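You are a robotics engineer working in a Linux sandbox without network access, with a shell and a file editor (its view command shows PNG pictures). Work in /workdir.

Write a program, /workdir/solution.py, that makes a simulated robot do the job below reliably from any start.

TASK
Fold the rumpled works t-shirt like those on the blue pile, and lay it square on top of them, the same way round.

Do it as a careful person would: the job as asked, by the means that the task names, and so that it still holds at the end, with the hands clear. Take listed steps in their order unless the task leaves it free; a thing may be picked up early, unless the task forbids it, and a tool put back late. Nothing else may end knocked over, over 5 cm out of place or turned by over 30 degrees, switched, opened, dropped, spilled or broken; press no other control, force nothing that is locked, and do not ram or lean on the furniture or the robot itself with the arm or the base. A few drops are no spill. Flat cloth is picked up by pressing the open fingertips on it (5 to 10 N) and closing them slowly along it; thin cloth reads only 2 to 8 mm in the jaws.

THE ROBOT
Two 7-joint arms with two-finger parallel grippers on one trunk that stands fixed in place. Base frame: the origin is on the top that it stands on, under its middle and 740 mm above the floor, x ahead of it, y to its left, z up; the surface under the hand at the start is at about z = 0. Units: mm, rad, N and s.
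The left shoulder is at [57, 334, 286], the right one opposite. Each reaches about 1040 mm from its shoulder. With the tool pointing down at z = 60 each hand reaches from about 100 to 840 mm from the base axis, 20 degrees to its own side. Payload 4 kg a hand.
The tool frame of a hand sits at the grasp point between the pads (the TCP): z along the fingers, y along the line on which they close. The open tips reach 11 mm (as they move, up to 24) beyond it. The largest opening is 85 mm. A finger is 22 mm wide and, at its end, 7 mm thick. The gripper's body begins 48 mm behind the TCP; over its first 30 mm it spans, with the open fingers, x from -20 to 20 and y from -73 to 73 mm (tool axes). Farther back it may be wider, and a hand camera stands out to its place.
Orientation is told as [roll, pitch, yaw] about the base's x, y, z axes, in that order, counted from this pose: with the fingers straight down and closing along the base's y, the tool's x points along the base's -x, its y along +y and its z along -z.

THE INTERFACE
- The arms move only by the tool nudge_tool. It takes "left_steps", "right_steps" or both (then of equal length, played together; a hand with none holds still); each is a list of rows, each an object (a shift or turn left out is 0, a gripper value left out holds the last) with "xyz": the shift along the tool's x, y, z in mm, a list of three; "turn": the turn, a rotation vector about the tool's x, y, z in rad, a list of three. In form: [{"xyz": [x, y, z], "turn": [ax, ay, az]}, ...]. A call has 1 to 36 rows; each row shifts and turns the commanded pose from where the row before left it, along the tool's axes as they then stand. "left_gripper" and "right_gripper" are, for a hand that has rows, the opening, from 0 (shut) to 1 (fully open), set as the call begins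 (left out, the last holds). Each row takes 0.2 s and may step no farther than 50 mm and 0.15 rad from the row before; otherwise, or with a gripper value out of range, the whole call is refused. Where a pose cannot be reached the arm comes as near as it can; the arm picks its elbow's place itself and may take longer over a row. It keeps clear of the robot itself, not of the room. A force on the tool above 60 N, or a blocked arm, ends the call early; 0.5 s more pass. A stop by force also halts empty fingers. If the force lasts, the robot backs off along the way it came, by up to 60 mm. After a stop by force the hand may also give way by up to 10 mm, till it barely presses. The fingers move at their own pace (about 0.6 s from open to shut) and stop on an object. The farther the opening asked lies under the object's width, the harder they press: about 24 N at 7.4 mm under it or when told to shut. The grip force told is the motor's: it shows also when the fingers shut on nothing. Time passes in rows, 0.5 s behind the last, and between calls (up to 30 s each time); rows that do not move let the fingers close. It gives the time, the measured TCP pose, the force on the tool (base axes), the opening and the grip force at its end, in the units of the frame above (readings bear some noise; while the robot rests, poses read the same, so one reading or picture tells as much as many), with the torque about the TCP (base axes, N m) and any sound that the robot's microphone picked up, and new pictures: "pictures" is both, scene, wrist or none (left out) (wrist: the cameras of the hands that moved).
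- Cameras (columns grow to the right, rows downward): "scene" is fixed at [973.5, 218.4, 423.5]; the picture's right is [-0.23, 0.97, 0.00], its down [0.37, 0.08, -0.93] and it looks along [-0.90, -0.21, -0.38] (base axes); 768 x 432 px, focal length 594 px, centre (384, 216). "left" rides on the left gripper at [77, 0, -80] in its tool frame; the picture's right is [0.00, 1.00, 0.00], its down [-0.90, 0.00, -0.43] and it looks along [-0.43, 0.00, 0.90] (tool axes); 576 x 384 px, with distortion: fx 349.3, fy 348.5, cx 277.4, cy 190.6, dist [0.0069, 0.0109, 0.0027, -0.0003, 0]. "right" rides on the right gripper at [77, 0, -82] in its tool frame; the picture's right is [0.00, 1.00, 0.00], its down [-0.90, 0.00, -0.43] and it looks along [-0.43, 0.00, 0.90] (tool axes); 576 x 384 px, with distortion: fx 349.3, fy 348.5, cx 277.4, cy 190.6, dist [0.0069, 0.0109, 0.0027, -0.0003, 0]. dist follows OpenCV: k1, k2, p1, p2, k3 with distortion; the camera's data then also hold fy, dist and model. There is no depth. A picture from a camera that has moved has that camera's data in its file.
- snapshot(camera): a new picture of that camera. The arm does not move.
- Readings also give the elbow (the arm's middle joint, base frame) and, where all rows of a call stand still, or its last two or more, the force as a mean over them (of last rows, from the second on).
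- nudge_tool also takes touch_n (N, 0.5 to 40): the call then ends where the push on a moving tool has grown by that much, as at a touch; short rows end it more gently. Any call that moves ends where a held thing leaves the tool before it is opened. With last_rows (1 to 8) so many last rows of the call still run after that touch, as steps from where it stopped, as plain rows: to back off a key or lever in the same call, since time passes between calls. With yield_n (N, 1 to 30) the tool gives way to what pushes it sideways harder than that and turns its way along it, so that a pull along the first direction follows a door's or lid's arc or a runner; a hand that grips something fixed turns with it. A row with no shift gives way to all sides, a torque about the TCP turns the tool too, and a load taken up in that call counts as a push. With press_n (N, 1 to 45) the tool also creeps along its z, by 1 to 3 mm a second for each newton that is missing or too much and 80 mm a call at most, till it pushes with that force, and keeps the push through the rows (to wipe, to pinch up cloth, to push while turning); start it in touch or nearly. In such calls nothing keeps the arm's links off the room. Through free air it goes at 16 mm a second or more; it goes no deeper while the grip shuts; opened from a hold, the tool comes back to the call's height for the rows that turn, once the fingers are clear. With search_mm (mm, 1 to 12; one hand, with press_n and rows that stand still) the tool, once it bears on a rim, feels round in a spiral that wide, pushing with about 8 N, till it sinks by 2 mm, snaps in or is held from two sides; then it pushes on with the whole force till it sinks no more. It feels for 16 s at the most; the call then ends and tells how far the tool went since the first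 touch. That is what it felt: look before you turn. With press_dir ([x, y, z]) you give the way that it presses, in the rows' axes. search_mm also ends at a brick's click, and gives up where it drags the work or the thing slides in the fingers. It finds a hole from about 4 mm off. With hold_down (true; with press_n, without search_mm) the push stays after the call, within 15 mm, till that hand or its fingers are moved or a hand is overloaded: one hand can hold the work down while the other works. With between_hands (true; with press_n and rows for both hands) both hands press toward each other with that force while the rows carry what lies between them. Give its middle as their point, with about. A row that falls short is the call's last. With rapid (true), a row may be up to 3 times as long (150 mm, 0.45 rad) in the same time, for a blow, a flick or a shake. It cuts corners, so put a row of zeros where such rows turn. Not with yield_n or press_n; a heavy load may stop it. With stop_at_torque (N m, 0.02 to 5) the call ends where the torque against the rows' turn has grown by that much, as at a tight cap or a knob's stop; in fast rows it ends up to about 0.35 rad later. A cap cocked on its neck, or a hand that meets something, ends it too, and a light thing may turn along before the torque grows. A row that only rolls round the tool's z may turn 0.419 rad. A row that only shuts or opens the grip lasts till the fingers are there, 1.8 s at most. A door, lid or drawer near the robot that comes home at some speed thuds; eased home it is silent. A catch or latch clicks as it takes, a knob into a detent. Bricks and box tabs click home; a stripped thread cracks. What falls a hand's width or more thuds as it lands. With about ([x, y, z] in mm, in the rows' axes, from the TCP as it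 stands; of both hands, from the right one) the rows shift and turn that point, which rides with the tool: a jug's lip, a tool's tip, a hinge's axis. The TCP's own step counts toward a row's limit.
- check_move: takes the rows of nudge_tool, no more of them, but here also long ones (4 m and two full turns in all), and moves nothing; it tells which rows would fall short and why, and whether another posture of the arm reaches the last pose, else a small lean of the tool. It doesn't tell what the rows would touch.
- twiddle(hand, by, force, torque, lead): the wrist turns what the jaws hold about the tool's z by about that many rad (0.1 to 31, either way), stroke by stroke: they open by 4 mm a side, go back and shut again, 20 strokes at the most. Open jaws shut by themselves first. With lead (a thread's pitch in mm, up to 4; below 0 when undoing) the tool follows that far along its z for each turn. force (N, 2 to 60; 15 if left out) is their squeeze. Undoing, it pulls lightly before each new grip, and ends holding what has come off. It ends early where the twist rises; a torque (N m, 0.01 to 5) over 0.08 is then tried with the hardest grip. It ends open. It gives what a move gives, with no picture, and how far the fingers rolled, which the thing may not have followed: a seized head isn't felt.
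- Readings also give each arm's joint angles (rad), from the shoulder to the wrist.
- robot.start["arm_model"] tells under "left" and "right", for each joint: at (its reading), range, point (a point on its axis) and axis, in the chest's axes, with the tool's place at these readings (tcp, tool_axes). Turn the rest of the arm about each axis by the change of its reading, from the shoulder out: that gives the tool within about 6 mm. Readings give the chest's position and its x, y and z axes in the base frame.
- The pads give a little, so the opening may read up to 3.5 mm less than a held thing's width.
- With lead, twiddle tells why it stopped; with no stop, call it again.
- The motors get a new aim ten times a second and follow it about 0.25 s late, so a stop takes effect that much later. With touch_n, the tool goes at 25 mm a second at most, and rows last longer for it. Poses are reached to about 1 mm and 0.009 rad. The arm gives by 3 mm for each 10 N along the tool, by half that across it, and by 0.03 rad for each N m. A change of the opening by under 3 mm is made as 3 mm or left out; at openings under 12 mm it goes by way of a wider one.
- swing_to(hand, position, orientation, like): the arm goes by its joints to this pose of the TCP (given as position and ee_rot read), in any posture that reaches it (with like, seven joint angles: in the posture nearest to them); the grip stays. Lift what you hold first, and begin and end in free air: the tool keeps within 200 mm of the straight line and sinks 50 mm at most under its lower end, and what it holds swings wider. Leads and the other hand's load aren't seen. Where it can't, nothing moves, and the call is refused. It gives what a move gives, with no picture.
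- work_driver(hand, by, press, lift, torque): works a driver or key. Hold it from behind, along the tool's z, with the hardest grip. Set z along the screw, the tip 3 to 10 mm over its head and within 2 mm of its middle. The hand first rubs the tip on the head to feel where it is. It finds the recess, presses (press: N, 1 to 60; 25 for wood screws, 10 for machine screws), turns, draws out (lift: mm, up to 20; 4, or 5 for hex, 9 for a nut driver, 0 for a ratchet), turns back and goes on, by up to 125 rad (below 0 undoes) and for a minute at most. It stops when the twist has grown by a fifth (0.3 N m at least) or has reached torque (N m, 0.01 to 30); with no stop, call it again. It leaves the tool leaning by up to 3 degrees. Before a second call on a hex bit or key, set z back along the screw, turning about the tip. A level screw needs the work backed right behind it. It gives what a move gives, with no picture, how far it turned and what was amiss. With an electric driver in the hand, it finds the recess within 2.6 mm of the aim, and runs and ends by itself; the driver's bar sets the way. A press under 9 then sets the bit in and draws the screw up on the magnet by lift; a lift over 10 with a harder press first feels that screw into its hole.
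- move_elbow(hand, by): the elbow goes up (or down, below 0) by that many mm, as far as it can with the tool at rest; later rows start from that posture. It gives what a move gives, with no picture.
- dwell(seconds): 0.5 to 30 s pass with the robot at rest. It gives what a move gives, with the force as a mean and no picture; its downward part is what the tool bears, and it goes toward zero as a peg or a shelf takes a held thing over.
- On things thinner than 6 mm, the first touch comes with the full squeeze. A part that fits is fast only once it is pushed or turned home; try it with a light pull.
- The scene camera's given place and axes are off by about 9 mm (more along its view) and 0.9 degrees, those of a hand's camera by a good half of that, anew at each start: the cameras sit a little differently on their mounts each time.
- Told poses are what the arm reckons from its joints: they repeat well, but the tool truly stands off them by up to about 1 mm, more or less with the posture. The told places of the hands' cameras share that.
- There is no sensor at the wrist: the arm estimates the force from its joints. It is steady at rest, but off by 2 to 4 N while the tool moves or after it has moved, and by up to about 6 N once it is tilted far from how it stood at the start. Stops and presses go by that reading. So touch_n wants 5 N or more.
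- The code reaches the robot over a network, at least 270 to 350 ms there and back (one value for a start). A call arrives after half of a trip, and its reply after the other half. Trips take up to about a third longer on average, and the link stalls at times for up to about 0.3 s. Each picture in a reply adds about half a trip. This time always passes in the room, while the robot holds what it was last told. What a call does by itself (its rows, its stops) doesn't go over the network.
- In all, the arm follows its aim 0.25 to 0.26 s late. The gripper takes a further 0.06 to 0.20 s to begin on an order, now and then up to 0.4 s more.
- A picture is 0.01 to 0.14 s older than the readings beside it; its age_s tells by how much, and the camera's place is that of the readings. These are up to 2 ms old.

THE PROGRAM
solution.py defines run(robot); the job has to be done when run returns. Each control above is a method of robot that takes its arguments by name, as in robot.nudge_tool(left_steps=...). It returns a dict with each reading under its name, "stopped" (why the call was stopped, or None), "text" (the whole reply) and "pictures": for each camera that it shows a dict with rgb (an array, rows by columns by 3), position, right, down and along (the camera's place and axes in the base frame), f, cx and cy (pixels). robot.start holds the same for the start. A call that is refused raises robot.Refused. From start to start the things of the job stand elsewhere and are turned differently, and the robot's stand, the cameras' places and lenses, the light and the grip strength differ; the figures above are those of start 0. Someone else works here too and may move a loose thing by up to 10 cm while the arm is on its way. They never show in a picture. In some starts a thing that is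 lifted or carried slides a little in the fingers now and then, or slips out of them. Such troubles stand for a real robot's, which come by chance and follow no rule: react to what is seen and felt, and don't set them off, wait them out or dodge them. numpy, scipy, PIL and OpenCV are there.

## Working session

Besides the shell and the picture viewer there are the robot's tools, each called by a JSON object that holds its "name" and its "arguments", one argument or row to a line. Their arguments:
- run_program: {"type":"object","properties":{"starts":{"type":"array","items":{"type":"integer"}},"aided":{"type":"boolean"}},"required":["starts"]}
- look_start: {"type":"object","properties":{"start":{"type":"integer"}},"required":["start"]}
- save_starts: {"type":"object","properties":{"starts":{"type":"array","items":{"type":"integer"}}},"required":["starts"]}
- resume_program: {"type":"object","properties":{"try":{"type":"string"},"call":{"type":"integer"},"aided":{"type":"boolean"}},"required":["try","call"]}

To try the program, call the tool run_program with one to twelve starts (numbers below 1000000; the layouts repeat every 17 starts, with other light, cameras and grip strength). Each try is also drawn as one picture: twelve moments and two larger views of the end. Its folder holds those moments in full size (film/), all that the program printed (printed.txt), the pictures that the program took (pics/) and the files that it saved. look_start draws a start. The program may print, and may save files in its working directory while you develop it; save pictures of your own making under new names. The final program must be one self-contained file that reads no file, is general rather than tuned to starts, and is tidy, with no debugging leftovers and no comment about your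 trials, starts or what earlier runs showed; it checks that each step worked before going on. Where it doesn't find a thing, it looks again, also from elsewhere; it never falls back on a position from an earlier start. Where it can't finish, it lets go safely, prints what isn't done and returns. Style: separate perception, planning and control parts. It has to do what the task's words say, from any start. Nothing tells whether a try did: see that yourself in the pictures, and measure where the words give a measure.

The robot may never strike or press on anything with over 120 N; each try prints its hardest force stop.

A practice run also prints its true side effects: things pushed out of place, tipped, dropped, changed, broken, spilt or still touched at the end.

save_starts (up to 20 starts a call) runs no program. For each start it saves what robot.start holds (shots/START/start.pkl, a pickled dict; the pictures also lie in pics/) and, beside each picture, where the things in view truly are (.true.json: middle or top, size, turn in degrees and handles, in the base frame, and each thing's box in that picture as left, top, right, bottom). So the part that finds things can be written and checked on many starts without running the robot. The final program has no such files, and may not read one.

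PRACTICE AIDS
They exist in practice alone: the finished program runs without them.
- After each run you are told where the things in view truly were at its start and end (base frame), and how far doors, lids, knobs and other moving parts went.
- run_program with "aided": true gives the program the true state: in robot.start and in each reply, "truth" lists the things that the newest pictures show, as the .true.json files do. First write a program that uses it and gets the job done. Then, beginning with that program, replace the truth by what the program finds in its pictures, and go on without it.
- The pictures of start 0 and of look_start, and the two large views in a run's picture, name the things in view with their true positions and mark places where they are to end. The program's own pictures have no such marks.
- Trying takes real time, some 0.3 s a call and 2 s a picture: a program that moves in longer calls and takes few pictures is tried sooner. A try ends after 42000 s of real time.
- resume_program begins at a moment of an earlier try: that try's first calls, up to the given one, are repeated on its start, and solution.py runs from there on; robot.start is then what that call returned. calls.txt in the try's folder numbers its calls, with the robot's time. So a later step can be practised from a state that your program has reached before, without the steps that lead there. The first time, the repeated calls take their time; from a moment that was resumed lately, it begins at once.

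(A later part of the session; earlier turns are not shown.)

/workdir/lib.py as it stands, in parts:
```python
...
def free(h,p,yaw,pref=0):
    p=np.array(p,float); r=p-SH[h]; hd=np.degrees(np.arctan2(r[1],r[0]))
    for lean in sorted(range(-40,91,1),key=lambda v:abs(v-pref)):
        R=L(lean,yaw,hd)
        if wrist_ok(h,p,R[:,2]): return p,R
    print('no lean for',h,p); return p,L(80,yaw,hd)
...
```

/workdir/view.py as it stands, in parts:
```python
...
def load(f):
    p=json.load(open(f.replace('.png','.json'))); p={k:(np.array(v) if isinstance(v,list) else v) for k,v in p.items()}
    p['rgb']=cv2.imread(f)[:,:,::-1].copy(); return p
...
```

```bash
mkdir -p /workdir/src; cd /workdir; cat > src/a_head.py <<'E'
"""Fold the rumpled t-shirt like those on the blue pile and lay it on top of them.

The shirt is opened by its neck, hung up by its hem and draped into a half fold. Two more
drapes turn its sides under and leave it face up. It is then lifted by the fold and laid
on the pile, collar first.

Base frame throughout; mm, degrees for the angles of the plans, N and s.
"""
from dataclasses import dataclass
from itertools import combinations

import cv2
import numpy as np
from scipy.optimize import least_squares
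from scipy.spatial.transform import Rotation, Slerp

HANDS = ("left", "right")
SIDE = {"left": 1, "right": -1}
UP = np.array([0.0, 0.0, 1.0])


class Unfinished(Exception):
    """The job cannot be carried on; the text says why."""


def unit(vector):
    return np.asarray(vector, float) / np.linalg.norm(vector)


def bearing(vector):
    return float(np.degrees(np.arctan2(vector[1], vector[0])))


def direction(angle):
    return np.array([np.cos(np.radians(angle)), np.sin(np.radians(angle))])


def leftward(vector):
    return np.array([-vector[1], vector[0]])


def at_height(point, z):
    return np.array([point[0], point[1], z], float)

E
cat > src/b_camera.py <<'E'

# ======================================================================================
# Perception
# ======================================================================================

CELL = 2.0
MAP_X = np.arange(50.0, 800.0, CELL)
MAP_Y = np.arange(-640.0, 800.0, CELL)
MAP = np.stack(np.meshgrid(MAP_X, MAP_Y, indexing="ij"), -1)
BLUE = 0.16


def map_points(cells):
    """Base x, y of map cells given as (column, row)."""
    cells = np.reshape(cells, (-1, 2))
    return np.c_[MAP_X[0] + CELL * cells[:, 1], MAP_Y[0] + CELL * cells[:, 0]]


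def blueness(rgb):
    rgb = rgb.astype(np.float32)
    return (rgb[..., 2] - rgb[..., 0]) / (rgb[..., 2] + rgb[..., 0] + 20)


class View:
    """A picture of a hand camera, with the error of the camera's mount taken out."""

    def __init__(self, picture, mount=np.zeros(6)):
        told = np.array([picture["right"], picture["down"], picture["along"]], float).T
        self.picture = picture
        self.axes = told @ Rotation.from_rotvec(mount[:3]).as_matrix()
        self.origin = np.asarray(picture["position"], float) + told @ mount[3:]

    def overhead(self, z):
        """The picture thrown onto the map at height z, and the cells that it truly shows."""
        picture = self.picture
        local = (np.dstack([MAP, np.full(MAP.shape[:2], z)]) - self.origin) @ self.axes
        depth = np.maximum(local[..., 2], 1.0)
        x, y = np.clip(local[..., 0] / depth, -2, 2), np.clip(local[..., 1] / depth, -2, 2)
        k1, k2, p1, p2, k3 = picture.get("dist", np.zeros(5))
        r = x * x + y * y
        gain = 1 + r * (k1 + r * (k2 + r * k3))
        column = picture["cx"] + picture["f"] * (x * gain + 2 * p1 * x * y + p2 * (r + 2 * x * x))
        row = picture["cy"] + picture.get("fy", picture["f"]) * (y * gain + p1 * (r + 2 * y * y) + 2 * p2 * x * y)
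        rows, columns = picture["rgb"].shape[:2]
        fingers = (y > 0.13) & (np.abs(x) > 0.27)
        seen = (column > 1) & (column < columns - 2) & (row > 1) & (row < rows - 2) & (r < 1.2) & ~fingers
        rgb = cv2.remap(picture["rgb"], column.astype(np.float32), row.astype(np.float32), cv2.INTER_LINEAR)
        return rgb, seen


def detail(rgb):
    """Fine structure of a picture, freed of grain and of the light's slow changes."""
    grey = np.log(rgb.astype(np.float32).mean(2) + 10)
    return cv2.GaussianBlur(grey, (0, 0), 1.2) - cv2.GaussianBlur(grey, (0, 0), 6)


def shared_marks(first, second):
    """Marks found in both of two overhead pictures: their places in each, and if they are on cloth."""
    grey = [np.clip(128 + 500 * detail(rgb), 0, 255).astype(np.uint8) for rgb, _ in (first, second)]
    common = cv2.erode((first[1] & second[1]).astype(np.uint8), np.ones((25, 25), np.uint8))
    marks = cv2.goodFeaturesToTrack(grey[0], 150, 0.01, 8, mask=common, blockSize=7)
    if marks is None:
        return np.zeros((0, 2)), np.zeros((0, 2)), np.zeros(0, bool)
    flow = dict(winSize=(21, 21), maxLevel=2)
    there, found, _ = cv2.calcOpticalFlowPyrLK(grey[0], grey[1], marks, None, **flow)
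    back, returned, _ = cv2.calcOpticalFlowPyrLK(grey[1], grey[0], there, None, **flow)
    good = (found & returned).ravel().astype(bool) & (np.linalg.norm(back - marks, axis=2).ravel() < 0.5)
    cloth = cv2.dilate((blueness(first[0]) > BLUE).astype(np.uint8), np.ones((31, 31), np.uint8))
    cells = marks[good, 0].astype(int)
    return map_points(marks[good]), map_points(there[good]), cloth[cells[:, 1], cells[:, 0]] > 0


def calibrate(pictures):
    """The turn and shift of a camera on its mount that make its pictures agree with each other."""
    mount = np.zeros(6)
    spread = np.array([0.008] * 3 + [5.0] * 3)
    for softness in (3.0, 1.0, 1.0):
        views = [View(picture, mount) for picture in pictures]
        maps = [view.overhead(10.0) for view in views]
        pairs = []
        for i, j in combinations(range(len(views)), 2):
            here, there, on_cloth = shared_marks(maps[i], maps[j])
            rays = [(np.c_[points, np.full(len(points), 10.0)] - views[k].origin) @ views[k].axes
                    for k, points in ((i, here), (j, there))]
            pairs.append((i, j, rays, np.where(on_cloth, 20.0, 0.0), np.where(on_cloth, 20.0, 0.5)))

        def misfit(scaled):
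            tried = [View(picture, scaled * spread) for picture in pictures]
            errors = [scaled]
            for i, j, rays, height, leeway in pairs:
                slopes, hits = [], []
                for view, local in zip((tried[i], tried[j]), rays):
                    ray = local @ view.axes.T
                    slopes.append(ray[:, :2] / ray[:, 2:])
                    hits.append(view.origin[:2] + slopes[-1] * (height - view.origin[2])[:, None])
                gap, parallax = hits[0] - hits[1], (slopes[0] - slopes[1]) * leeway[:, None]
                lift = (gap * parallax).sum(1) / (1 + (parallax ** 2).sum(1))
                errors += [(gap - parallax * lift[:, None]).ravel(), lift]
            return np.concatenate(errors)

        mount = least_squares(misfit, mount / spread, loss="cauchy", f_scale=softness).x * spread
    return mount

E
cat > t_cal.py <<'E'
import glob,sys,time,json,re
import numpy as np, cv2
from view import load
exec(open('src/a_head.py').read()+open('src/b_camera.py').read())
import pickle
M={}
for k in [0,1,3,4,5,7,8,9,12,13,15,16]:
    tr=json.load(open(f'shots/{k}/pics/000_scene.true.json'))['things'][0]['own_corners'][:2]
    for h in HANDS:
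        P=[load(f) for f in sorted(glob.glob(f'runs/010_start{k}/pics/*_{h}.png'))]
        t=time.time(); m=calibrate(P[:5]); t=time.time()-t; M[k,h]=m
        out=[]
        for mm in (m*0,m):
            rgb,seen=View(P[4],mm).overhead(2.)
            b=((blueness(rgb)>BLUE)&seen).astype(np.uint8); cs,_=cv2.findContours(b,cv2.RETR_LIST,cv2.CHAIN_APPROX_NONE); c=map_points(np.vstack([c for c in cs if len(c)>200]))
            L_,R_=np.array(tr)[:,:2]; u=unit(L_-R_); v=-leftward(u); e=[]
            for q,s in ((L_,1),(R_,-1)):
                a=(c-q)@u*s; d=(c-q)@v
                A=(a>-45)&(a<-15)&(abs(d)<14); B=(d>15)&(d<45)&(abs(a)<14)
                e+=[np.median(d[A]) if A.any() else np.nan, s*np.median(a[B]) if B.any() else np.nan]
            out.append(np.round(e,1).tolist())
        bl=blueness(P[4]['rgb']); 
        print(k,h[0],np.round(np.degrees(m[:3]),2),np.round(m[3:],1),'raw',out[0],'cal',out[1],'%.1fs'%t,'table %.2f cloth %.2f floor %.2f'%(np.median(bl[bl<0.1]),np.median(bl[bl>0.2]),np.percentile(blueness(cv2.blur(P[4]['rgb'],(3,3)))[:8],99)))
pickle.dump(M,open('tmp/mounts.pkl','wb'))
E
python3 t_cal.py
```

```text
0 l [ 0.01  0.51 -0.32] [ -2.2   5.5 -12.8] raw [0.4, 1.4, 0.5, nan] cal [-1.2, -4.5, -1.9, 5.8] 0.9s table -0.08 cloth 0.34 floor 0.01
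0 r [-0.09 -0.11  0.09] [3.5 0.9 8.6] raw [-1.4, 1.3, -0.7, 7.8] cal [-2.5, -5.7, -3.9, 7.8] 0.8s table -0.09 cloth 0.32 floor 0.01
1 l [-0.77 -0.25 -0.33] [1.5 0.7 2.3] raw [8.3, -6.0, nan, nan] cal [0.4, -4.1, nan, nan] 0.8s table -0.06 cloth 0.36 floor 0.03
1 r [-0.24  0.62 -0.28] [ 1.5  1.3 -6.5] raw [nan, -3.1, 5.2, nan] cal [nan, -6.9, -1.8, 6.1] 0.9s table -0.06 cloth 0.34 floor 0.03
3 l [-0.64  0.63  0.28] [-3.5 -0.2  0.9] raw [7.5, 1.8, nan, nan] cal [-0.0, -4.4, nan, nan] 0.8s table -0.11 cloth 0.31 floor -0.02
3 r [-0.09  0.06  0.75] [ -4.8   4.7 -10. ] raw [5.3, -11.6, 3.5, 6.5] cal [2.1, -6.9, -4.5, 6.5] 0.9s table -0.11 cloth 0.31 floor 0.00
4 l [-1.07 -0.38 -0.64] [ 1.4 -3.6 -7.9] raw [2.6, -3.7, nan, nan] cal [-3.7, -3.7, nan, nan] 0.9s table -0.03 cloth 0.35 floor 0.01
4 r [-0.01  0.64 -0.41] [-2.2  3.3 -1.6] raw [2.5, 2.5, 2.1, 13.4] cal [-1.6, -3.7, -1.4, 6.7] 0.8s table -0.07 cloth 0.34 floor 0.03
5 l [ 0.02 -0.25 -0.26] [ 3.7 -0.7 -5.2] raw [-4.7, -2.7, -6.6, 10.4] cal [-2.7, -4.7, -4.3, 8.1] 1.0s table -0.09 cloth 0.33 floor 0.01
5 r [-0.26  0.19  0.26] [-3.1  1.5  4.6] raw [3.3, -2.7, 2.7, 2.7] cal [-0.7, -6.7, -2.4, 6.1] 0.9s table -0.08 cloth 0.33 floor 0.03
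7 l [-0.56 -0.04 -0.3 ] [ 0.1 -3.9  8.4] raw [nan, -7.6, nan, nan] cal [nan, -5.6, nan, nan] 0.9s table -0.02 cloth 0.34 floor 0.02
7 r [0.06 0.18 0.22] [-0.2 -0.7  2. ] raw [-0.4, -3.7, -1.4, 6.5] cal [1.4, -5.6, -1.2, 5.4] 0.9s table -0.03 cloth 0.37 floor 0.06
8 l [-0.54 -0.37  0.06] [7.8 0.  1.4] raw [5.0, -2.1, nan, nan] cal [-1.9, -4.1, nan, nan] 1.0s table -0.07 cloth 0.34 floor 0.02
8 r [-0.36 -0.08  0.04] [4.  5.9 8.5] raw [9.0, 1.9, 8.6, 5.2] cal [-2.0, -4.1, -3.3, 8.3] 1.0s table -0.07 cloth 0.35 floor 0.04
9 l [-0.74 -0.77 -0.67] [-0.7  1.6  8.3] raw [5.6, nan, 0.3, nan] cal [-0.7, -4.6, nan, nan] 1.0s table -0.07 cloth 0.34 floor 0.02
9 r [ 0.04  0.08 -0.22] [3.6 1.8 0.6] raw [1.3, -1.1, 0.3, 9.5] cal [-1.8, -6.2, -2.5, 5.8] 1.0s table -0.10 cloth 0.30 floor 0.01
12 l [0.34 0.17 0.21] [6.6 2.7 0.9] raw [1.6, 4.3, 7.1, nan] cal [-0.3, -4.0, 1.9, nan] 0.9s table -0.08 cloth 0.35 floor 0.01
12 r [ 0.22 -0.44 -0.62] [ 2.2 -1.7 -4.4] raw [nan, -9.2, -8.3, 8.2] cal [nan, -5.5, -1.6, 7.8] 0.9s table -0.10 cloth 0.31 floor 0.00
13 l [ 0.19 -0.23  0.28] [-0.6 -4.2  3.6] raw [-7.0, -7.6, nan, nan] cal [3.4, -4.5, nan, nan] 0.8s table -0.06 cloth 0.35 floor 0.04
13 r [ 0.01 -0.25 -0.02] [ 4.  -3.3 -4.9] raw [-1.9, -4.5, -5.7, 11.7] cal [0.3, -3.3, -4.1, 8.4] 1.0s table -0.08 cloth 0.33 floor 0.03
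15 l [-0.77 -0.19 -0.29] [8.5 1.3 7.3] raw [6.2, 1.7, nan, nan] cal [-2.0, -4.1, nan, nan] 0.8s table -0.01 cloth 0.35 floor 0.03
15 r [-0.19 -0.32  0.12] [-0.2 -6.   2.4] raw [-3.4, -10.8, -3.7, -0.3] cal [-0.1, -6.4, 0.3, 5.7] 0.9s table -0.10 cloth 0.31 floor -0.00
16 l [-0.02  0.48  0.75] [-2.   0.5 -6. ] raw [-0.7, 3.9, nan, nan] cal [-2.6, -3.3, nan, nan] 0.9s table -0.07 cloth 0.34 floor 0.03
16 r [-0.81  0.16  0.23] [-2.  -1.8  0.3] raw [4.3, -2.7, 6.7, 8.6] cal [-2.4, -5.1, -1.5, 8.1] 1.1s table -0.08 cloth 0.33 floor 0.03
```

```bash
cd /workdir; sed -i 's/^BLUE = 0.16/BLUE = 0.14/' src/b_camera.py; cat > src/c_find.py <<'E'

class Outline:
    """The border of a patch of blue cloth on the map."""

    def __init__(self, mask, seen, rgb):
        border = max(cv2.findContours(mask, cv2.RETR_EXTERNAL, cv2.CHAIN_APPROX_NONE)[0], key=len)
        self.points = map_points(border)
        self.mask = cv2.fillPoly(np.zeros_like(mask), [border], 1) > 0
        self.area = self.mask.sum() * CELL ** 2
        self.middle = MAP[self.mask].mean(0)
        self.fullness = self.area / np.prod(cv2.minAreaRect(self.points.astype(np.float32))[1])
        self.whole = bool(seen[cv2.dilate(mask, np.ones((5, 5), np.uint8)) > 0].all())
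        inner = cv2.erode(self.mask.astype(np.uint8), np.ones((9, 9), np.uint8)) > 0
        red = rgb[..., 0].astype(float)
        self.print_cells = MAP[inner & (blueness(rgb) < BLUE) & (red > 1.7 * np.median(red[self.mask]))]

    def edge(self, axis, sign, at, band=8.0):
        """How far the cloth reaches along x (axis 0) or y (axis 1), where the other coordinate is `at`."""
        near = self.points[np.abs(self.points[:, 1 - axis] - at) <= band, axis]
        if not len(near):
            raise Unfinished("the shirt does not lie as it should")
        return sign * np.max(sign * near)

    def collar(self):
        """The middle between the two points of the neck, which are nearest to the robot."""
        tips = self.points[self.points[:, 0] < self.points[:, 0].min() + 20]
        middle = (tips[:, 1].min() + tips[:, 1].max()) / 2
        halves = tips[tips[:, 1] <= middle], tips[tips[:, 1] >= middle]
        return np.array([np.mean([half[:, 0].min() for half in halves]), middle])

    def logo(self):
        """The middle of the white print, if it shows."""
        return self.print_cells.mean(0) if len(self.print_cells) > 200 else None


def find_outlines(view, z, without=None):
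    """All patches of blue cloth large enough for a shirt, the largest first."""
    rgb, seen = view.overhead(z)
    blue = (blueness(cv2.GaussianBlur(rgb, (0, 0), 0.6)) > BLUE) & seen
    if without is not None:
        blue &= ~without
    blue = cv2.morphologyEx(blue.astype(np.uint8), cv2.MORPH_OPEN, np.ones((2, 2), np.uint8), anchor=(0, 0))
    count, labels, stats, _ = cv2.connectedComponentsWithStats(blue)
    large = [i for i in range(1, count) if stats[i, cv2.CC_STAT_AREA] * CELL ** 2 > 30000]
    return sorted((Outline((labels == i).astype(np.uint8), seen, rgb) for i in large), key=lambda o: -o.area)


def fit_line(points):
    """A point on the line through the points, its direction, and their scatter about it."""
    middle = points.mean(0)
    _, spread, axes = np.linalg.svd(points - middle, full_matrices=False)
    return middle, axes[0], spread[1] / np.sqrt(len(points))


@dataclass
class Pile:
    middle: np.ndarray
    along: np.ndarray       # from the collar to the fold
    length: float
    width: float
    top: float
    logo: np.ndarray

    def place(self, along, across):
        return self.middle + self.along * along + leftward(self.along) * across

    def footprint(self, margin):
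        offset = MAP - self.middle
        return ((np.abs(offset @ self.along) < self.length / 2 + margin)
                & (np.abs(offset @ leftward(self.along)) < self.width / 2 + margin))


def surface_height(main, others, region):
    """The height at which the pictures agree best within a region of the map."""
    heights = np.arange(6.0, 130.0, 3.0)
    agreement = []
    for z in heights:
        first = detail(main.overhead(z)[0])
        total = 0.0
        for view in others:
            rgb, seen = view.overhead(z)
            total += np.sum((first * detail(rgb))[region & seen])
        agreement.append(total)
    return float(heights[np.argmax(agreement)])


def measure_pile(view, others, near):
    """The pile of folded shirts, from a picture taken above it."""
    def outline_at(z):
        return min(find_outlines(view, z), key=lambda o: np.linalg.norm(o.middle - near), default=None)

    outline = outline_at(30.0)
    if outline is None or outline.fullness < 0.85 or not outline.whole:
        return None
    top = surface_height(view, others, cv2.erode(outline.mask.astype(np.uint8), np.ones((31, 31), np.uint8)) > 0)
    outline = outline_at(top)
    turn = (cv2.minAreaRect(outline.points.astype(np.float32))[2] + 45) % 90 - 45
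    along = direction(turn)
    a, b = (outline.points - outline.middle) @ along, (outline.points - outline.middle) @ leftward(along)
    sides = [fit_line(outline.points[(np.abs(a) < 0.6 * a.max()) & (sign * b > 0)]) for sign in (1, -1)]
    along = unit(sum(np.sign(line @ along) * line for _, line, _ in sides))
    left, right = (point @ leftward(along) for point, _, _ in sides)
    far = np.median(outline.points[(a > 0) & (np.abs(b) < 0.6 * b.max())] @ along)
    collar = np.min(outline.points @ along)
    middle = along * (far + collar) / 2 + leftward(along) * (left + right) / 2
    return Pile(middle, along, far - collar, left - right, top, outline.logo())


@dataclass
class Hem:
    corners: dict           # hand -> the corner on its side
    inward: dict            # hand -> from the hem's edge into the cloth at that corner
    across: np.ndarray      # from the right corner to the left one
    width: float


def square_corners(outline):
    """Corners of an outline where two straight edges meet about squarely: (place, its two edges, fault)."""
    points, reach = outline.points, 22
    found = []
    for i in range(len(points)):
        ends = points[i - reach] - points[i], points[(i + reach) % len(points)] - points[i]
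        if abs(unit(ends[0]) @ unit(ends[1])) > 0.5:
            continue
        lines = [fit_line(points[(i + sign * np.arange(4, reach + 1)) % len(points)]) for sign in (-1, 1)]
        edges = [line * np.sign(line @ end) for (_, line, _), end in zip(lines, ends)]
        if abs(edges[0] @ edges[1]) > 0.55:
            continue
        place = lines[0][0] + edges[0] * np.linalg.solve(np.array(edges).T, lines[1][0] - lines[0][0])[0]
        inside = np.round((place + 12 * (edges[0] + edges[1]) - MAP[0, 0]) / CELL).astype(int)
        if np.linalg.norm(place - points[i]) < 8 and outline.mask[tuple(np.clip(inside, 0, np.array(MAP.shape[:2]) - 1))]:
            found.append((place, edges, lines[0][2] + lines[1][2] + 4 * abs(edges[0] @ edges[1])))
    corners = []
    for corner in sorted(found, key=lambda c: c[2]):
        if all(np.linalg.norm(corner[0] - other[0]) > 25 for other in corners):
            corners.append(corner)
    return corners


def find_hem(outline):
    """The hem: two square corners a shirt's width apart whose edges point at each other."""
    best, least = None, 12.0
    for pair in combinations(square_corners(outline), 2):
        left, right = sorted(pair, key=lambda corner: -corner[0][1])
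        width = np.linalg.norm(left[0] - right[0])
        across = (left[0] - right[0]) / width
        away = -leftward(across)
        fault, inward = abs(width - SHIRT_WIDTH) / 10 + left[2] + right[2], {}
        for hand, (_, edges, _) in (("left", left), ("right", right)):
            rim, seam = sorted(edges, key=lambda edge: SIDE[hand] * edge @ across)
            fault += 6 * np.linalg.norm(SIDE[hand] * rim + across) + 3 * np.linalg.norm(seam - away)
            inward[hand] = leftward(SIDE[hand] * rim)
        if fault < least:
            best, least = Hem({"left": left[0], "right": right[0]}, inward, across, width), fault
    return best


def find_neck(outline, hem):
    """The middle of the tip of the bunch that lies out over the hem, or None if the hem is free."""
    cells = MAP[outline.mask]
    beyond = (cells - hem.corners["left"]) @ leftward(hem.across)
    return cells[beyond > beyond.max() - 80].mean(0) if beyond.max() > 45 else None


def still_there(view, outline, point):
    """Whether a close picture shows the cloth round a point where the outline has it."""
    rgb, seen = view.overhead(10.0)
    blue = blueness(rgb) > BLUE
    lit = rgb.mean(2) > 0.6 * np.median(rgb.mean(2)[seen])
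    depth = [cv2.distanceTransform(m.astype(np.uint8), cv2.DIST_L2, 3) * CELL for m in (outline.mask, ~outline.mask)]
    close = seen & (np.linalg.norm(MAP - point, axis=2) < 70)
    wrong = (blue & (depth[1] > 14)) | (~blue & lit & (depth[0] > 14))
    return np.sum(wrong & close) < 0.06 * max(close.sum(), 1)

E
python3 - <<'E'
s=open('/workdir/src/a_head.py').read()
s=s.replace('UP = np.array([0.0, 0.0, 1.0])\n','UP = np.array([0.0, 0.0, 1.0])\n\nSHIRT_WIDTH = 495.0\nSHIRT_LENGTH = 685.0\n')
open('/workdir/src/a_head.py','w').write(s)
E
cat > t_find.py <<'E'
import glob,sys,time,json,re,pickle
import numpy as np, cv2
from view import load
exec(open('src/a_head.py').read()+open('src/b_camera.py').read()+open('src/c_find.py').read())
np.set_printoptions(suppress=True,precision=1)
M=pickle.load(open('tmp/mounts.pkl','rb'))
for k in [0,1,3,4,5,7,8,9,12,13,15,16]:
    T=json.load(open(f'shots/{k}/pics/000_scene.true.json'))['things']; tr=np.array(T[0]['own_corners'])[:2,:2]
    import lib; PX,PY=lib.EDGE[k]-208.5,lib.PILEY[k]
    V={h:[View(load(f),M[k,h]) for f in sorted(glob.glob(f'runs/010_start{k}/pics/*_{h}.png'))] for h in HANDS}
    os_=find_outlines(V['left'][4],30.); near=max(os_,key=lambda o:o.fullness)
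    t=time.time(); p=measure_pile(V['left'][5],V['left'][1:5],near.middle); t=time.time()-t
    print(k,[(round(o.fullness,2),o.whole) for o in os_],'pile',p.middle-[PX,PY],'%.1f deg %.0f x %.0f top %.0f'%(bearing(p.along),p.length,p.width,p.top),p.logo-[PX,PY],'%.1fs'%t)
    o=find_outlines(V['right'][4],3.,p.footprint(12))[0]; t=time.time(); hem=find_hem(o); t=time.time()-t
    if hem is None: print('   no hem',o.whole); continue
    u=hem.across; v=-leftward(u); g=np.array(T[0]['neck'][:2])+12*v-18*u
    n=find_neck(find_outlines(V['right'][4],20.,p.footprint(12))[0],hem)
    print('    hem',o.whole,hem.corners['left']-tr[0],hem.corners['right']-tr[1],'%.0f'%hem.width,[round(bearing(hem.inward[h])-bearing(v)) for h in HANDS],'neck u,v %.0f %.0f'%((n-g)@u,(n-g)@v),'%.2fs'%t)
E
python3 t_find.py
```

```text
0 [(np.float64(0.63), False), (np.float64(0.94), True)] pile [ 0.6 -2. ] 0.8 deg 356 x 275 top 27 [62.3  0.8] 3.6s
    hem False [-3.  -5.4] [-2.  2.] 490 [-5, 7] neck u,v -37 5 0.01sTraceback (most recent call last):
  File "/workdir/t_find.py", line 13, in <module>
    print(k,[(round(o.fullness,2),o.whole) for o in os_],'pile',p.middle-[PX,PY],'%.1f deg %.0f x %.0f top %.0f'%(bearing(p.along),p.length,p.width,p.top),p.logo-[PX,PY],'%.1fs'%t)
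                                                                ^^^^^^^^
AttributeError: 'NoneType' object has no attribute 'middle'
```

```bash
cd /workdir && ls -la . src runs tmp | head -120 && cat src/a_head.py src/b_camera.py
```

```text
.:
total 104
drwxr-xr-x  9 agent agent 4096 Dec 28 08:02 .
drwxr-xr-x 22 root  root  4096 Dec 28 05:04 ..
drwxr-xr-x  2 agent agent 4096 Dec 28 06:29 __pycache__
-rw-r--r--  1 agent agent 2636 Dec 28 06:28 dry.py
-rw-r--r--  1 agent agent  521 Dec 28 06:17 dry2.py
-rw-r--r--  1 agent agent 8373 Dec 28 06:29 exp8.py
-rw-r--r--  1 agent agent 8619 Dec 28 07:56 exp9.py
-rw-r--r--  1 agent agent 2457 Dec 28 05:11 kin.py
-rw-r--r--  1 agent agent 7536 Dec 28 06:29 lib.py
-rw-r--r--  1 agent agent  583 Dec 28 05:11 mont.py
-rwxr-xr-x  1 agent agent  145 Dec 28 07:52 nth.sh
drwxr-xr-x  2 agent agent 4096 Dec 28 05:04 pics
drwxr-xr-x 48 agent agent 4096 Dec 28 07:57 runs
drwxr-xr-x 19 agent agent 4096 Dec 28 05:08 shots
-rw-r--r--  1 agent agent  940 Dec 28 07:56 solution.py
drwxr-xr-x  2 agent agent 4096 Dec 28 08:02 src
drwxr-xr-x  3 agent agent 4096 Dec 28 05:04 start0
-rw-r--r--  1 agent agent 1437 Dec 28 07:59 t_cal.py
-rw-r--r--  1 agent agent 1451 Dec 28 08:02 t_find.py
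drwxr-xr-x  2 agent agent 4096 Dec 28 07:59 tmp
-rw-r--r--  1 agent agent 1958 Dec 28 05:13 view.py

runs:
total 192
drwxr-xr-x 48 agent agent 4096 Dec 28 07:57 .
drwxr-xr-x  9 agent agent 4096 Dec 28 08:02 ..
drwxr-xr-x  3 agent agent 4096 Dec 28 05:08 002_start1
drwxr-xr-x  4 agent agent 4096 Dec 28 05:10 003_start2
drwxr-xr-x  4 agent agent 4096 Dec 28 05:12 004_start2
drwxr-xr-x  4 agent agent 4096 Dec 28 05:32 005_start2
drwxr-xr-x  4 agent agent 4096 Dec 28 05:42 006_start0
drwxr-xr-x  4 agent agent 4096 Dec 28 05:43 006_start2
drwxr-xr-x  4 agent agent 4096 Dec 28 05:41 006_start3
drwxr-xr-x  4 agent agent 4096 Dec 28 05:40 006_start5
drwxr-xr-x  4 agent agent 4096 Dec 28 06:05 007_start0
drwxr-xr-x  4 agent agent 4096 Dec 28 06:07 007_start10
drwxr-xr-x  4 agent agent 4096 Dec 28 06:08 007_start14
drwxr-xr-x  4 agent agent 4096 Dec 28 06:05 007_start2
drwxr-xr-x  4 agent agent 4096 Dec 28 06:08 007_start3
drwxr-xr-x  4 agent agent 4096 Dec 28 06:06 007_start5
drwxr-xr-x  4 agent agent 4096 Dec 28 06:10 007_start6
drwxr-xr-x  4 agent agent 4096 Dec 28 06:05 007_start8
drwxr-xr-x  4 agent agent 4096 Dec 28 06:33 008_start0
drwxr-xr-x  4 agent agent 4096 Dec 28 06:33 008_start11
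drwxr-xr-x  4 agent agent 4096 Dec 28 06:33 008_start15
drwxr-xr-x  4 agent agent 4096 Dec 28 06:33 008_start3
drwxr-xr-x  4 agent agent 4096 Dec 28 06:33 008_start5
drwxr-xr-x  4 agent agent 4096 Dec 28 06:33 008_start9
drwxr-xr-x  4 agent agent 4096 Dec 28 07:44 009_start0
drwxr-xr-x  4 agent agent 4096 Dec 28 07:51 009_start10
drwxr-xr-x  4 agent agent 4096 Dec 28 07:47 009_start11
drwxr-xr-x  4 agent agent 4096 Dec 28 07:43 009_start14
drwxr-xr-x  4 agent agent 4096 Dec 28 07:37 009_start15
drwxr-xr-x  4 agent agent 4096 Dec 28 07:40 009_start16
drwxr-xr-x  4 agent agent 4096 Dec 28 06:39 009_start2
drwxr-xr-x  4 agent agent 4096 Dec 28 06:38 009_start3
drwxr-xr-x  4 agent agent 4096 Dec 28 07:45 009_start5
drwxr-xr-x  4 agent agent 4096 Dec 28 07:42 009_start6
drwxr-xr-x  4 agent agent 4096 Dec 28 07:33 009_start8
drwxr-xr-x  4 agent agent 4096 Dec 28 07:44 009_start9
drwxr-xr-x  4 agent agent 4096 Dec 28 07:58 010_start0
drwxr-xr-x  4 agent agent 4096 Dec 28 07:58 010_start1
drwxr-xr-x  4 agent agent 4096 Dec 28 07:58 010_start12
drwxr-xr-x  4 agent agent 4096 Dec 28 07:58 010_start13
drwxr-xr-x  4 agent agent 4096 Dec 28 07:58 010_start15
drwxr-xr-x  4 agent agent 4096 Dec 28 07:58 010_start16
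drwxr-xr-x  4 agent agent 4096 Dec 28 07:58 010_start3
drwxr-xr-x  4 agent agent 4096 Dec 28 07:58 010_start4
drwxr-xr-x  4 agent agent 4096 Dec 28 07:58 010_start5
drwxr-xr-x  4 agent agent 4096 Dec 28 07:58 010_start7
drwxr-xr-x  4 agent agent 4096 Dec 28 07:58 010_start8
drwxr-xr-x  4 agent agent 4096 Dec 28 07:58 010_start9

src:
total 32
drwxr-xr-x 2 agent agent 4096 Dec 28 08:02 .
drwxr-xr-x 9 agent agent 4096 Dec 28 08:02 ..
-rw-r--r-- 1 agent agent 1200 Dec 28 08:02 a_head.py
-rw-r--r-- 1 agent agent 5147 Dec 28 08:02 b_camera.py
-rw-r--r-- 1 agent agent 8328 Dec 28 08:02 c_find.py

tmp:
total 20152
drwxr-xr-x 2 agent agent    4096 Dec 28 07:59 .
drwxr-xr-x 9 agent agent    4096 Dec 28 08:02 ..
-rw-r--r-- 1 agent agent 2087693 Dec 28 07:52 a.png
-rw-r--r-- 1 agent agent 1817268 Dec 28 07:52 b.png
-rw-r--r-- 1 agent agent 2661302 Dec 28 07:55 m.png
-rw-r--r-- 1 agent agent 4534033 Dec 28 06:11 m1.png
-rw-r--r-- 1 agent agent    2149 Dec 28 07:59 mounts.pkl
-rw-r--r-- 1 agent agent 3363283 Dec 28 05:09 sheet0.png
-rw-r--r-- 1 agent agent 3389034 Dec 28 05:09 sheet1.png
-rw-r--r-- 1 agent agent 2758029 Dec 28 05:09 sheet2.png
"""Fold the rumpled t-shirt like those on the blue pile and lay it on top of them.

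The shirt is opened by its neck, hung up by its hem and draped into a half fold. Two more
drapes turn its sides under and leave it face up. It is then lifted by the fold and laid
on the pile, collar first.

Base frame throughout; mm, degrees for the angles of the plans, N and s.
"""
from dataclasses import dataclass
from itertools import combinations

import cv2
import numpy as np
from scipy.optimize import least_squares
from scipy.spatial.transform import Rotation, Slerp

HANDS = ("left", "right")
SIDE = {"left": 1, "right": -1}
UP = np.array([0.0, 0.0, 1.0])

SHIRT_WIDTH = 495.0
SHIRT_LENGTH = 685.0


class Unfinished(Exception):
    """The job cannot be carried on; the text says why."""


def unit(vector):
    return np.asarray(vector, float) / np.linalg.norm(vector)


def bearing(vector):
    return float(np.degrees(np.arctan2(vector[1], vector[0])))


def direction(angle):
    return np.array([np.cos(np.radians(angle)), np.sin(np.radians(angle))])


def leftward(vector):
    return np.array([-vector[1], vector[0]])


def at_height(point, z):
    return np.array([point[0], point[1], z], float)


# ======================================================================================
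# Perception
# ======================================================================================

CELL = 2.0
MAP_X = np.arange(50.0, 800.0, CELL)
MAP_Y = np.arange(-640.0, 800.0, CELL)
MAP = np.stack(np.meshgrid(MAP_X, MAP_Y, indexing="ij"), -1)
BLUE = 0.14


def map_points(cells):
    """Base x, y of map cells given as (column, row)."""
    cells = np.reshape(cells, (-1, 2))
    return np.c_[MAP_X[0] + CELL * cells[:, 1], MAP_Y[0] + CELL * cells[:, 0]]


def blueness(rgb):
    rgb = rgb.astype(np.float32)
    return (rgb[..., 2] - rgb[..., 0]) / (rgb[..., 2] + rgb[..., 0] + 20)


class View:
    """A picture of a hand camera, with the error of the camera's mount taken out."""

    def __init__(self, picture, mount=np.zeros(6)):
        told = np.array([picture["right"], picture["down"], picture["along"]], float).T
        self.picture = picture
        self.axes = told @ Rotation.from_rotvec(mount[:3]).as_matrix()
        self.origin = np.asarray(picture["position"], float) + told @ mount[3:]

    def overhead(self, z):
        """The picture thrown onto the map at height z, and the cells that it truly shows."""
        picture = self.picture
        local = (np.dstack([MAP, np.full(MAP.shape[:2], z)]) - self.origin) @ self.axes
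        depth = np.maximum(local[..., 2], 1.0)
        x, y = np.clip(local[..., 0] / depth, -2, 2), np.clip(local[..., 1] / depth, -2, 2)
        k1, k2, p1, p2, k3 = picture.get("dist", np.zeros(5))
        r = x * x + y * y
        gain = 1 + r * (k1 + r * (k2 + r * k3))
        column = picture["cx"] + picture["f"] * (x * gain + 2 * p1 * x * y + p2 * (r + 2 * x * x))
        row = picture["cy"] + picture.get("fy", picture["f"]) * (y * gain + p1 * (r + 2 * y * y) + 2 * p2 * x * y)
        rows, columns = picture["rgb"].shape[:2]
        fingers = (y > 0.13) & (np.abs(x) > 0.27)
        seen = (column > 1) & (column < columns - 2) & (row > 1) & (row < rows - 2) & (r < 1.2) & ~fingers
        rgb = cv2.remap(picture["rgb"], column.astype(np.float32), row.astype(np.float32), cv2.INTER_LINEAR)
        return rgb, seen


def detail(rgb):
    """Fine structure of a picture, freed of grain and of the light's slow changes."""
    grey = np.log(rgb.astype(np.float32).mean(2) + 10)
    return cv2.GaussianBlur(grey, (0, 0), 1.2) - cv2.GaussianBlur(grey, (0, 0), 6)


def shared_marks(first, second):
    """Marks found in both of two overhead pictures: their places in each, and if they are on cloth."""
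    grey = [np.clip(128 + 500 * detail(rgb), 0, 255).astype(np.uint8) for rgb, _ in (first, second)]
    common = cv2.erode((first[1] & second[1]).astype(np.uint8), np.ones((25, 25), np.uint8))
    marks = cv2.goodFeaturesToTrack(grey[0], 150, 0.01, 8, mask=common, blockSize=7)
    if marks is None:
        return np.zeros((0, 2)), np.zeros((0, 2)), np.zeros(0, bool)
    flow = dict(winSize=(21, 21), maxLevel=2)
    there, found, _ = cv2.calcOpticalFlowPyrLK(grey[0], grey[1], marks, None, **flow)
    back, returned, _ = cv2.calcOpticalFlowPyrLK(grey[1], grey[0], there, None, **flow)
    good = (found & returned).ravel().astype(bool) & (np.linalg.norm(back - marks, axis=2).ravel() < 0.5)
    cloth = cv2.dilate((blueness(first[0]) > BLUE).astype(np.uint8), np.ones((31, 31), np.uint8))
    cells = marks[good, 0].astype(int)
    return map_points(marks[good]), map_points(there[good]), cloth[cells[:, 1], cells[:, 0]] > 0


def calibrate(pictures):
    """The turn and shift of a camera on its mount that make its pictures agree with each other."""
    mount = np.zeros(6)
    spread = np.array([0.008] * 3 + [5.0] * 3)
    for softness in (3.0, 1.0, 1.0):
        views = [View(picture, mount) for picture in pictures]
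        maps = [view.overhead(10.0) for view in views]
        pairs = []
        for i, j in combinations(range(len(views)), 2):
            here, there, on_cloth = shared_marks(maps[i], maps[j])
            rays = [(np.c_[points, np.full(len(points), 10.0)] - views[k].origin) @ views[k].axes
                    for k, points in ((i, here), (j, there))]
            pairs.append((i, j, rays, np.where(on_cloth, 20.0, 0.0), np.where(on_cloth, 20.0, 0.5)))

        def misfit(scaled):
            tried = [View(picture, scaled * spread) for picture in pictures]
            errors = [scaled]
            for i, j, rays, height, leeway in pairs:
                slopes, hits = [], []
                for view, local in zip((tried[i], tried[j]), rays):
                    ray = local @ view.axes.T
                    slopes.append(ray[:, :2] / ray[:, 2:])
                    hits.append(view.origin[:2] + slopes[-1] * (height - view.origin[2])[:, None])
                gap, parallax = hits[0] - hits[1], (slopes[0] - slopes[1]) * leeway[:, None]
                lift = (gap * parallax).sum(1) / (1 + (parallax ** 2).sum(1))
                errors += [(gap - parallax * lift[:, None]).ravel(), lift]
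            return np.concatenate(errors)

        mount = least_squares(misfit, mount / spread, loss="cauchy", f_scale=softness).x * spread
    return mount
```

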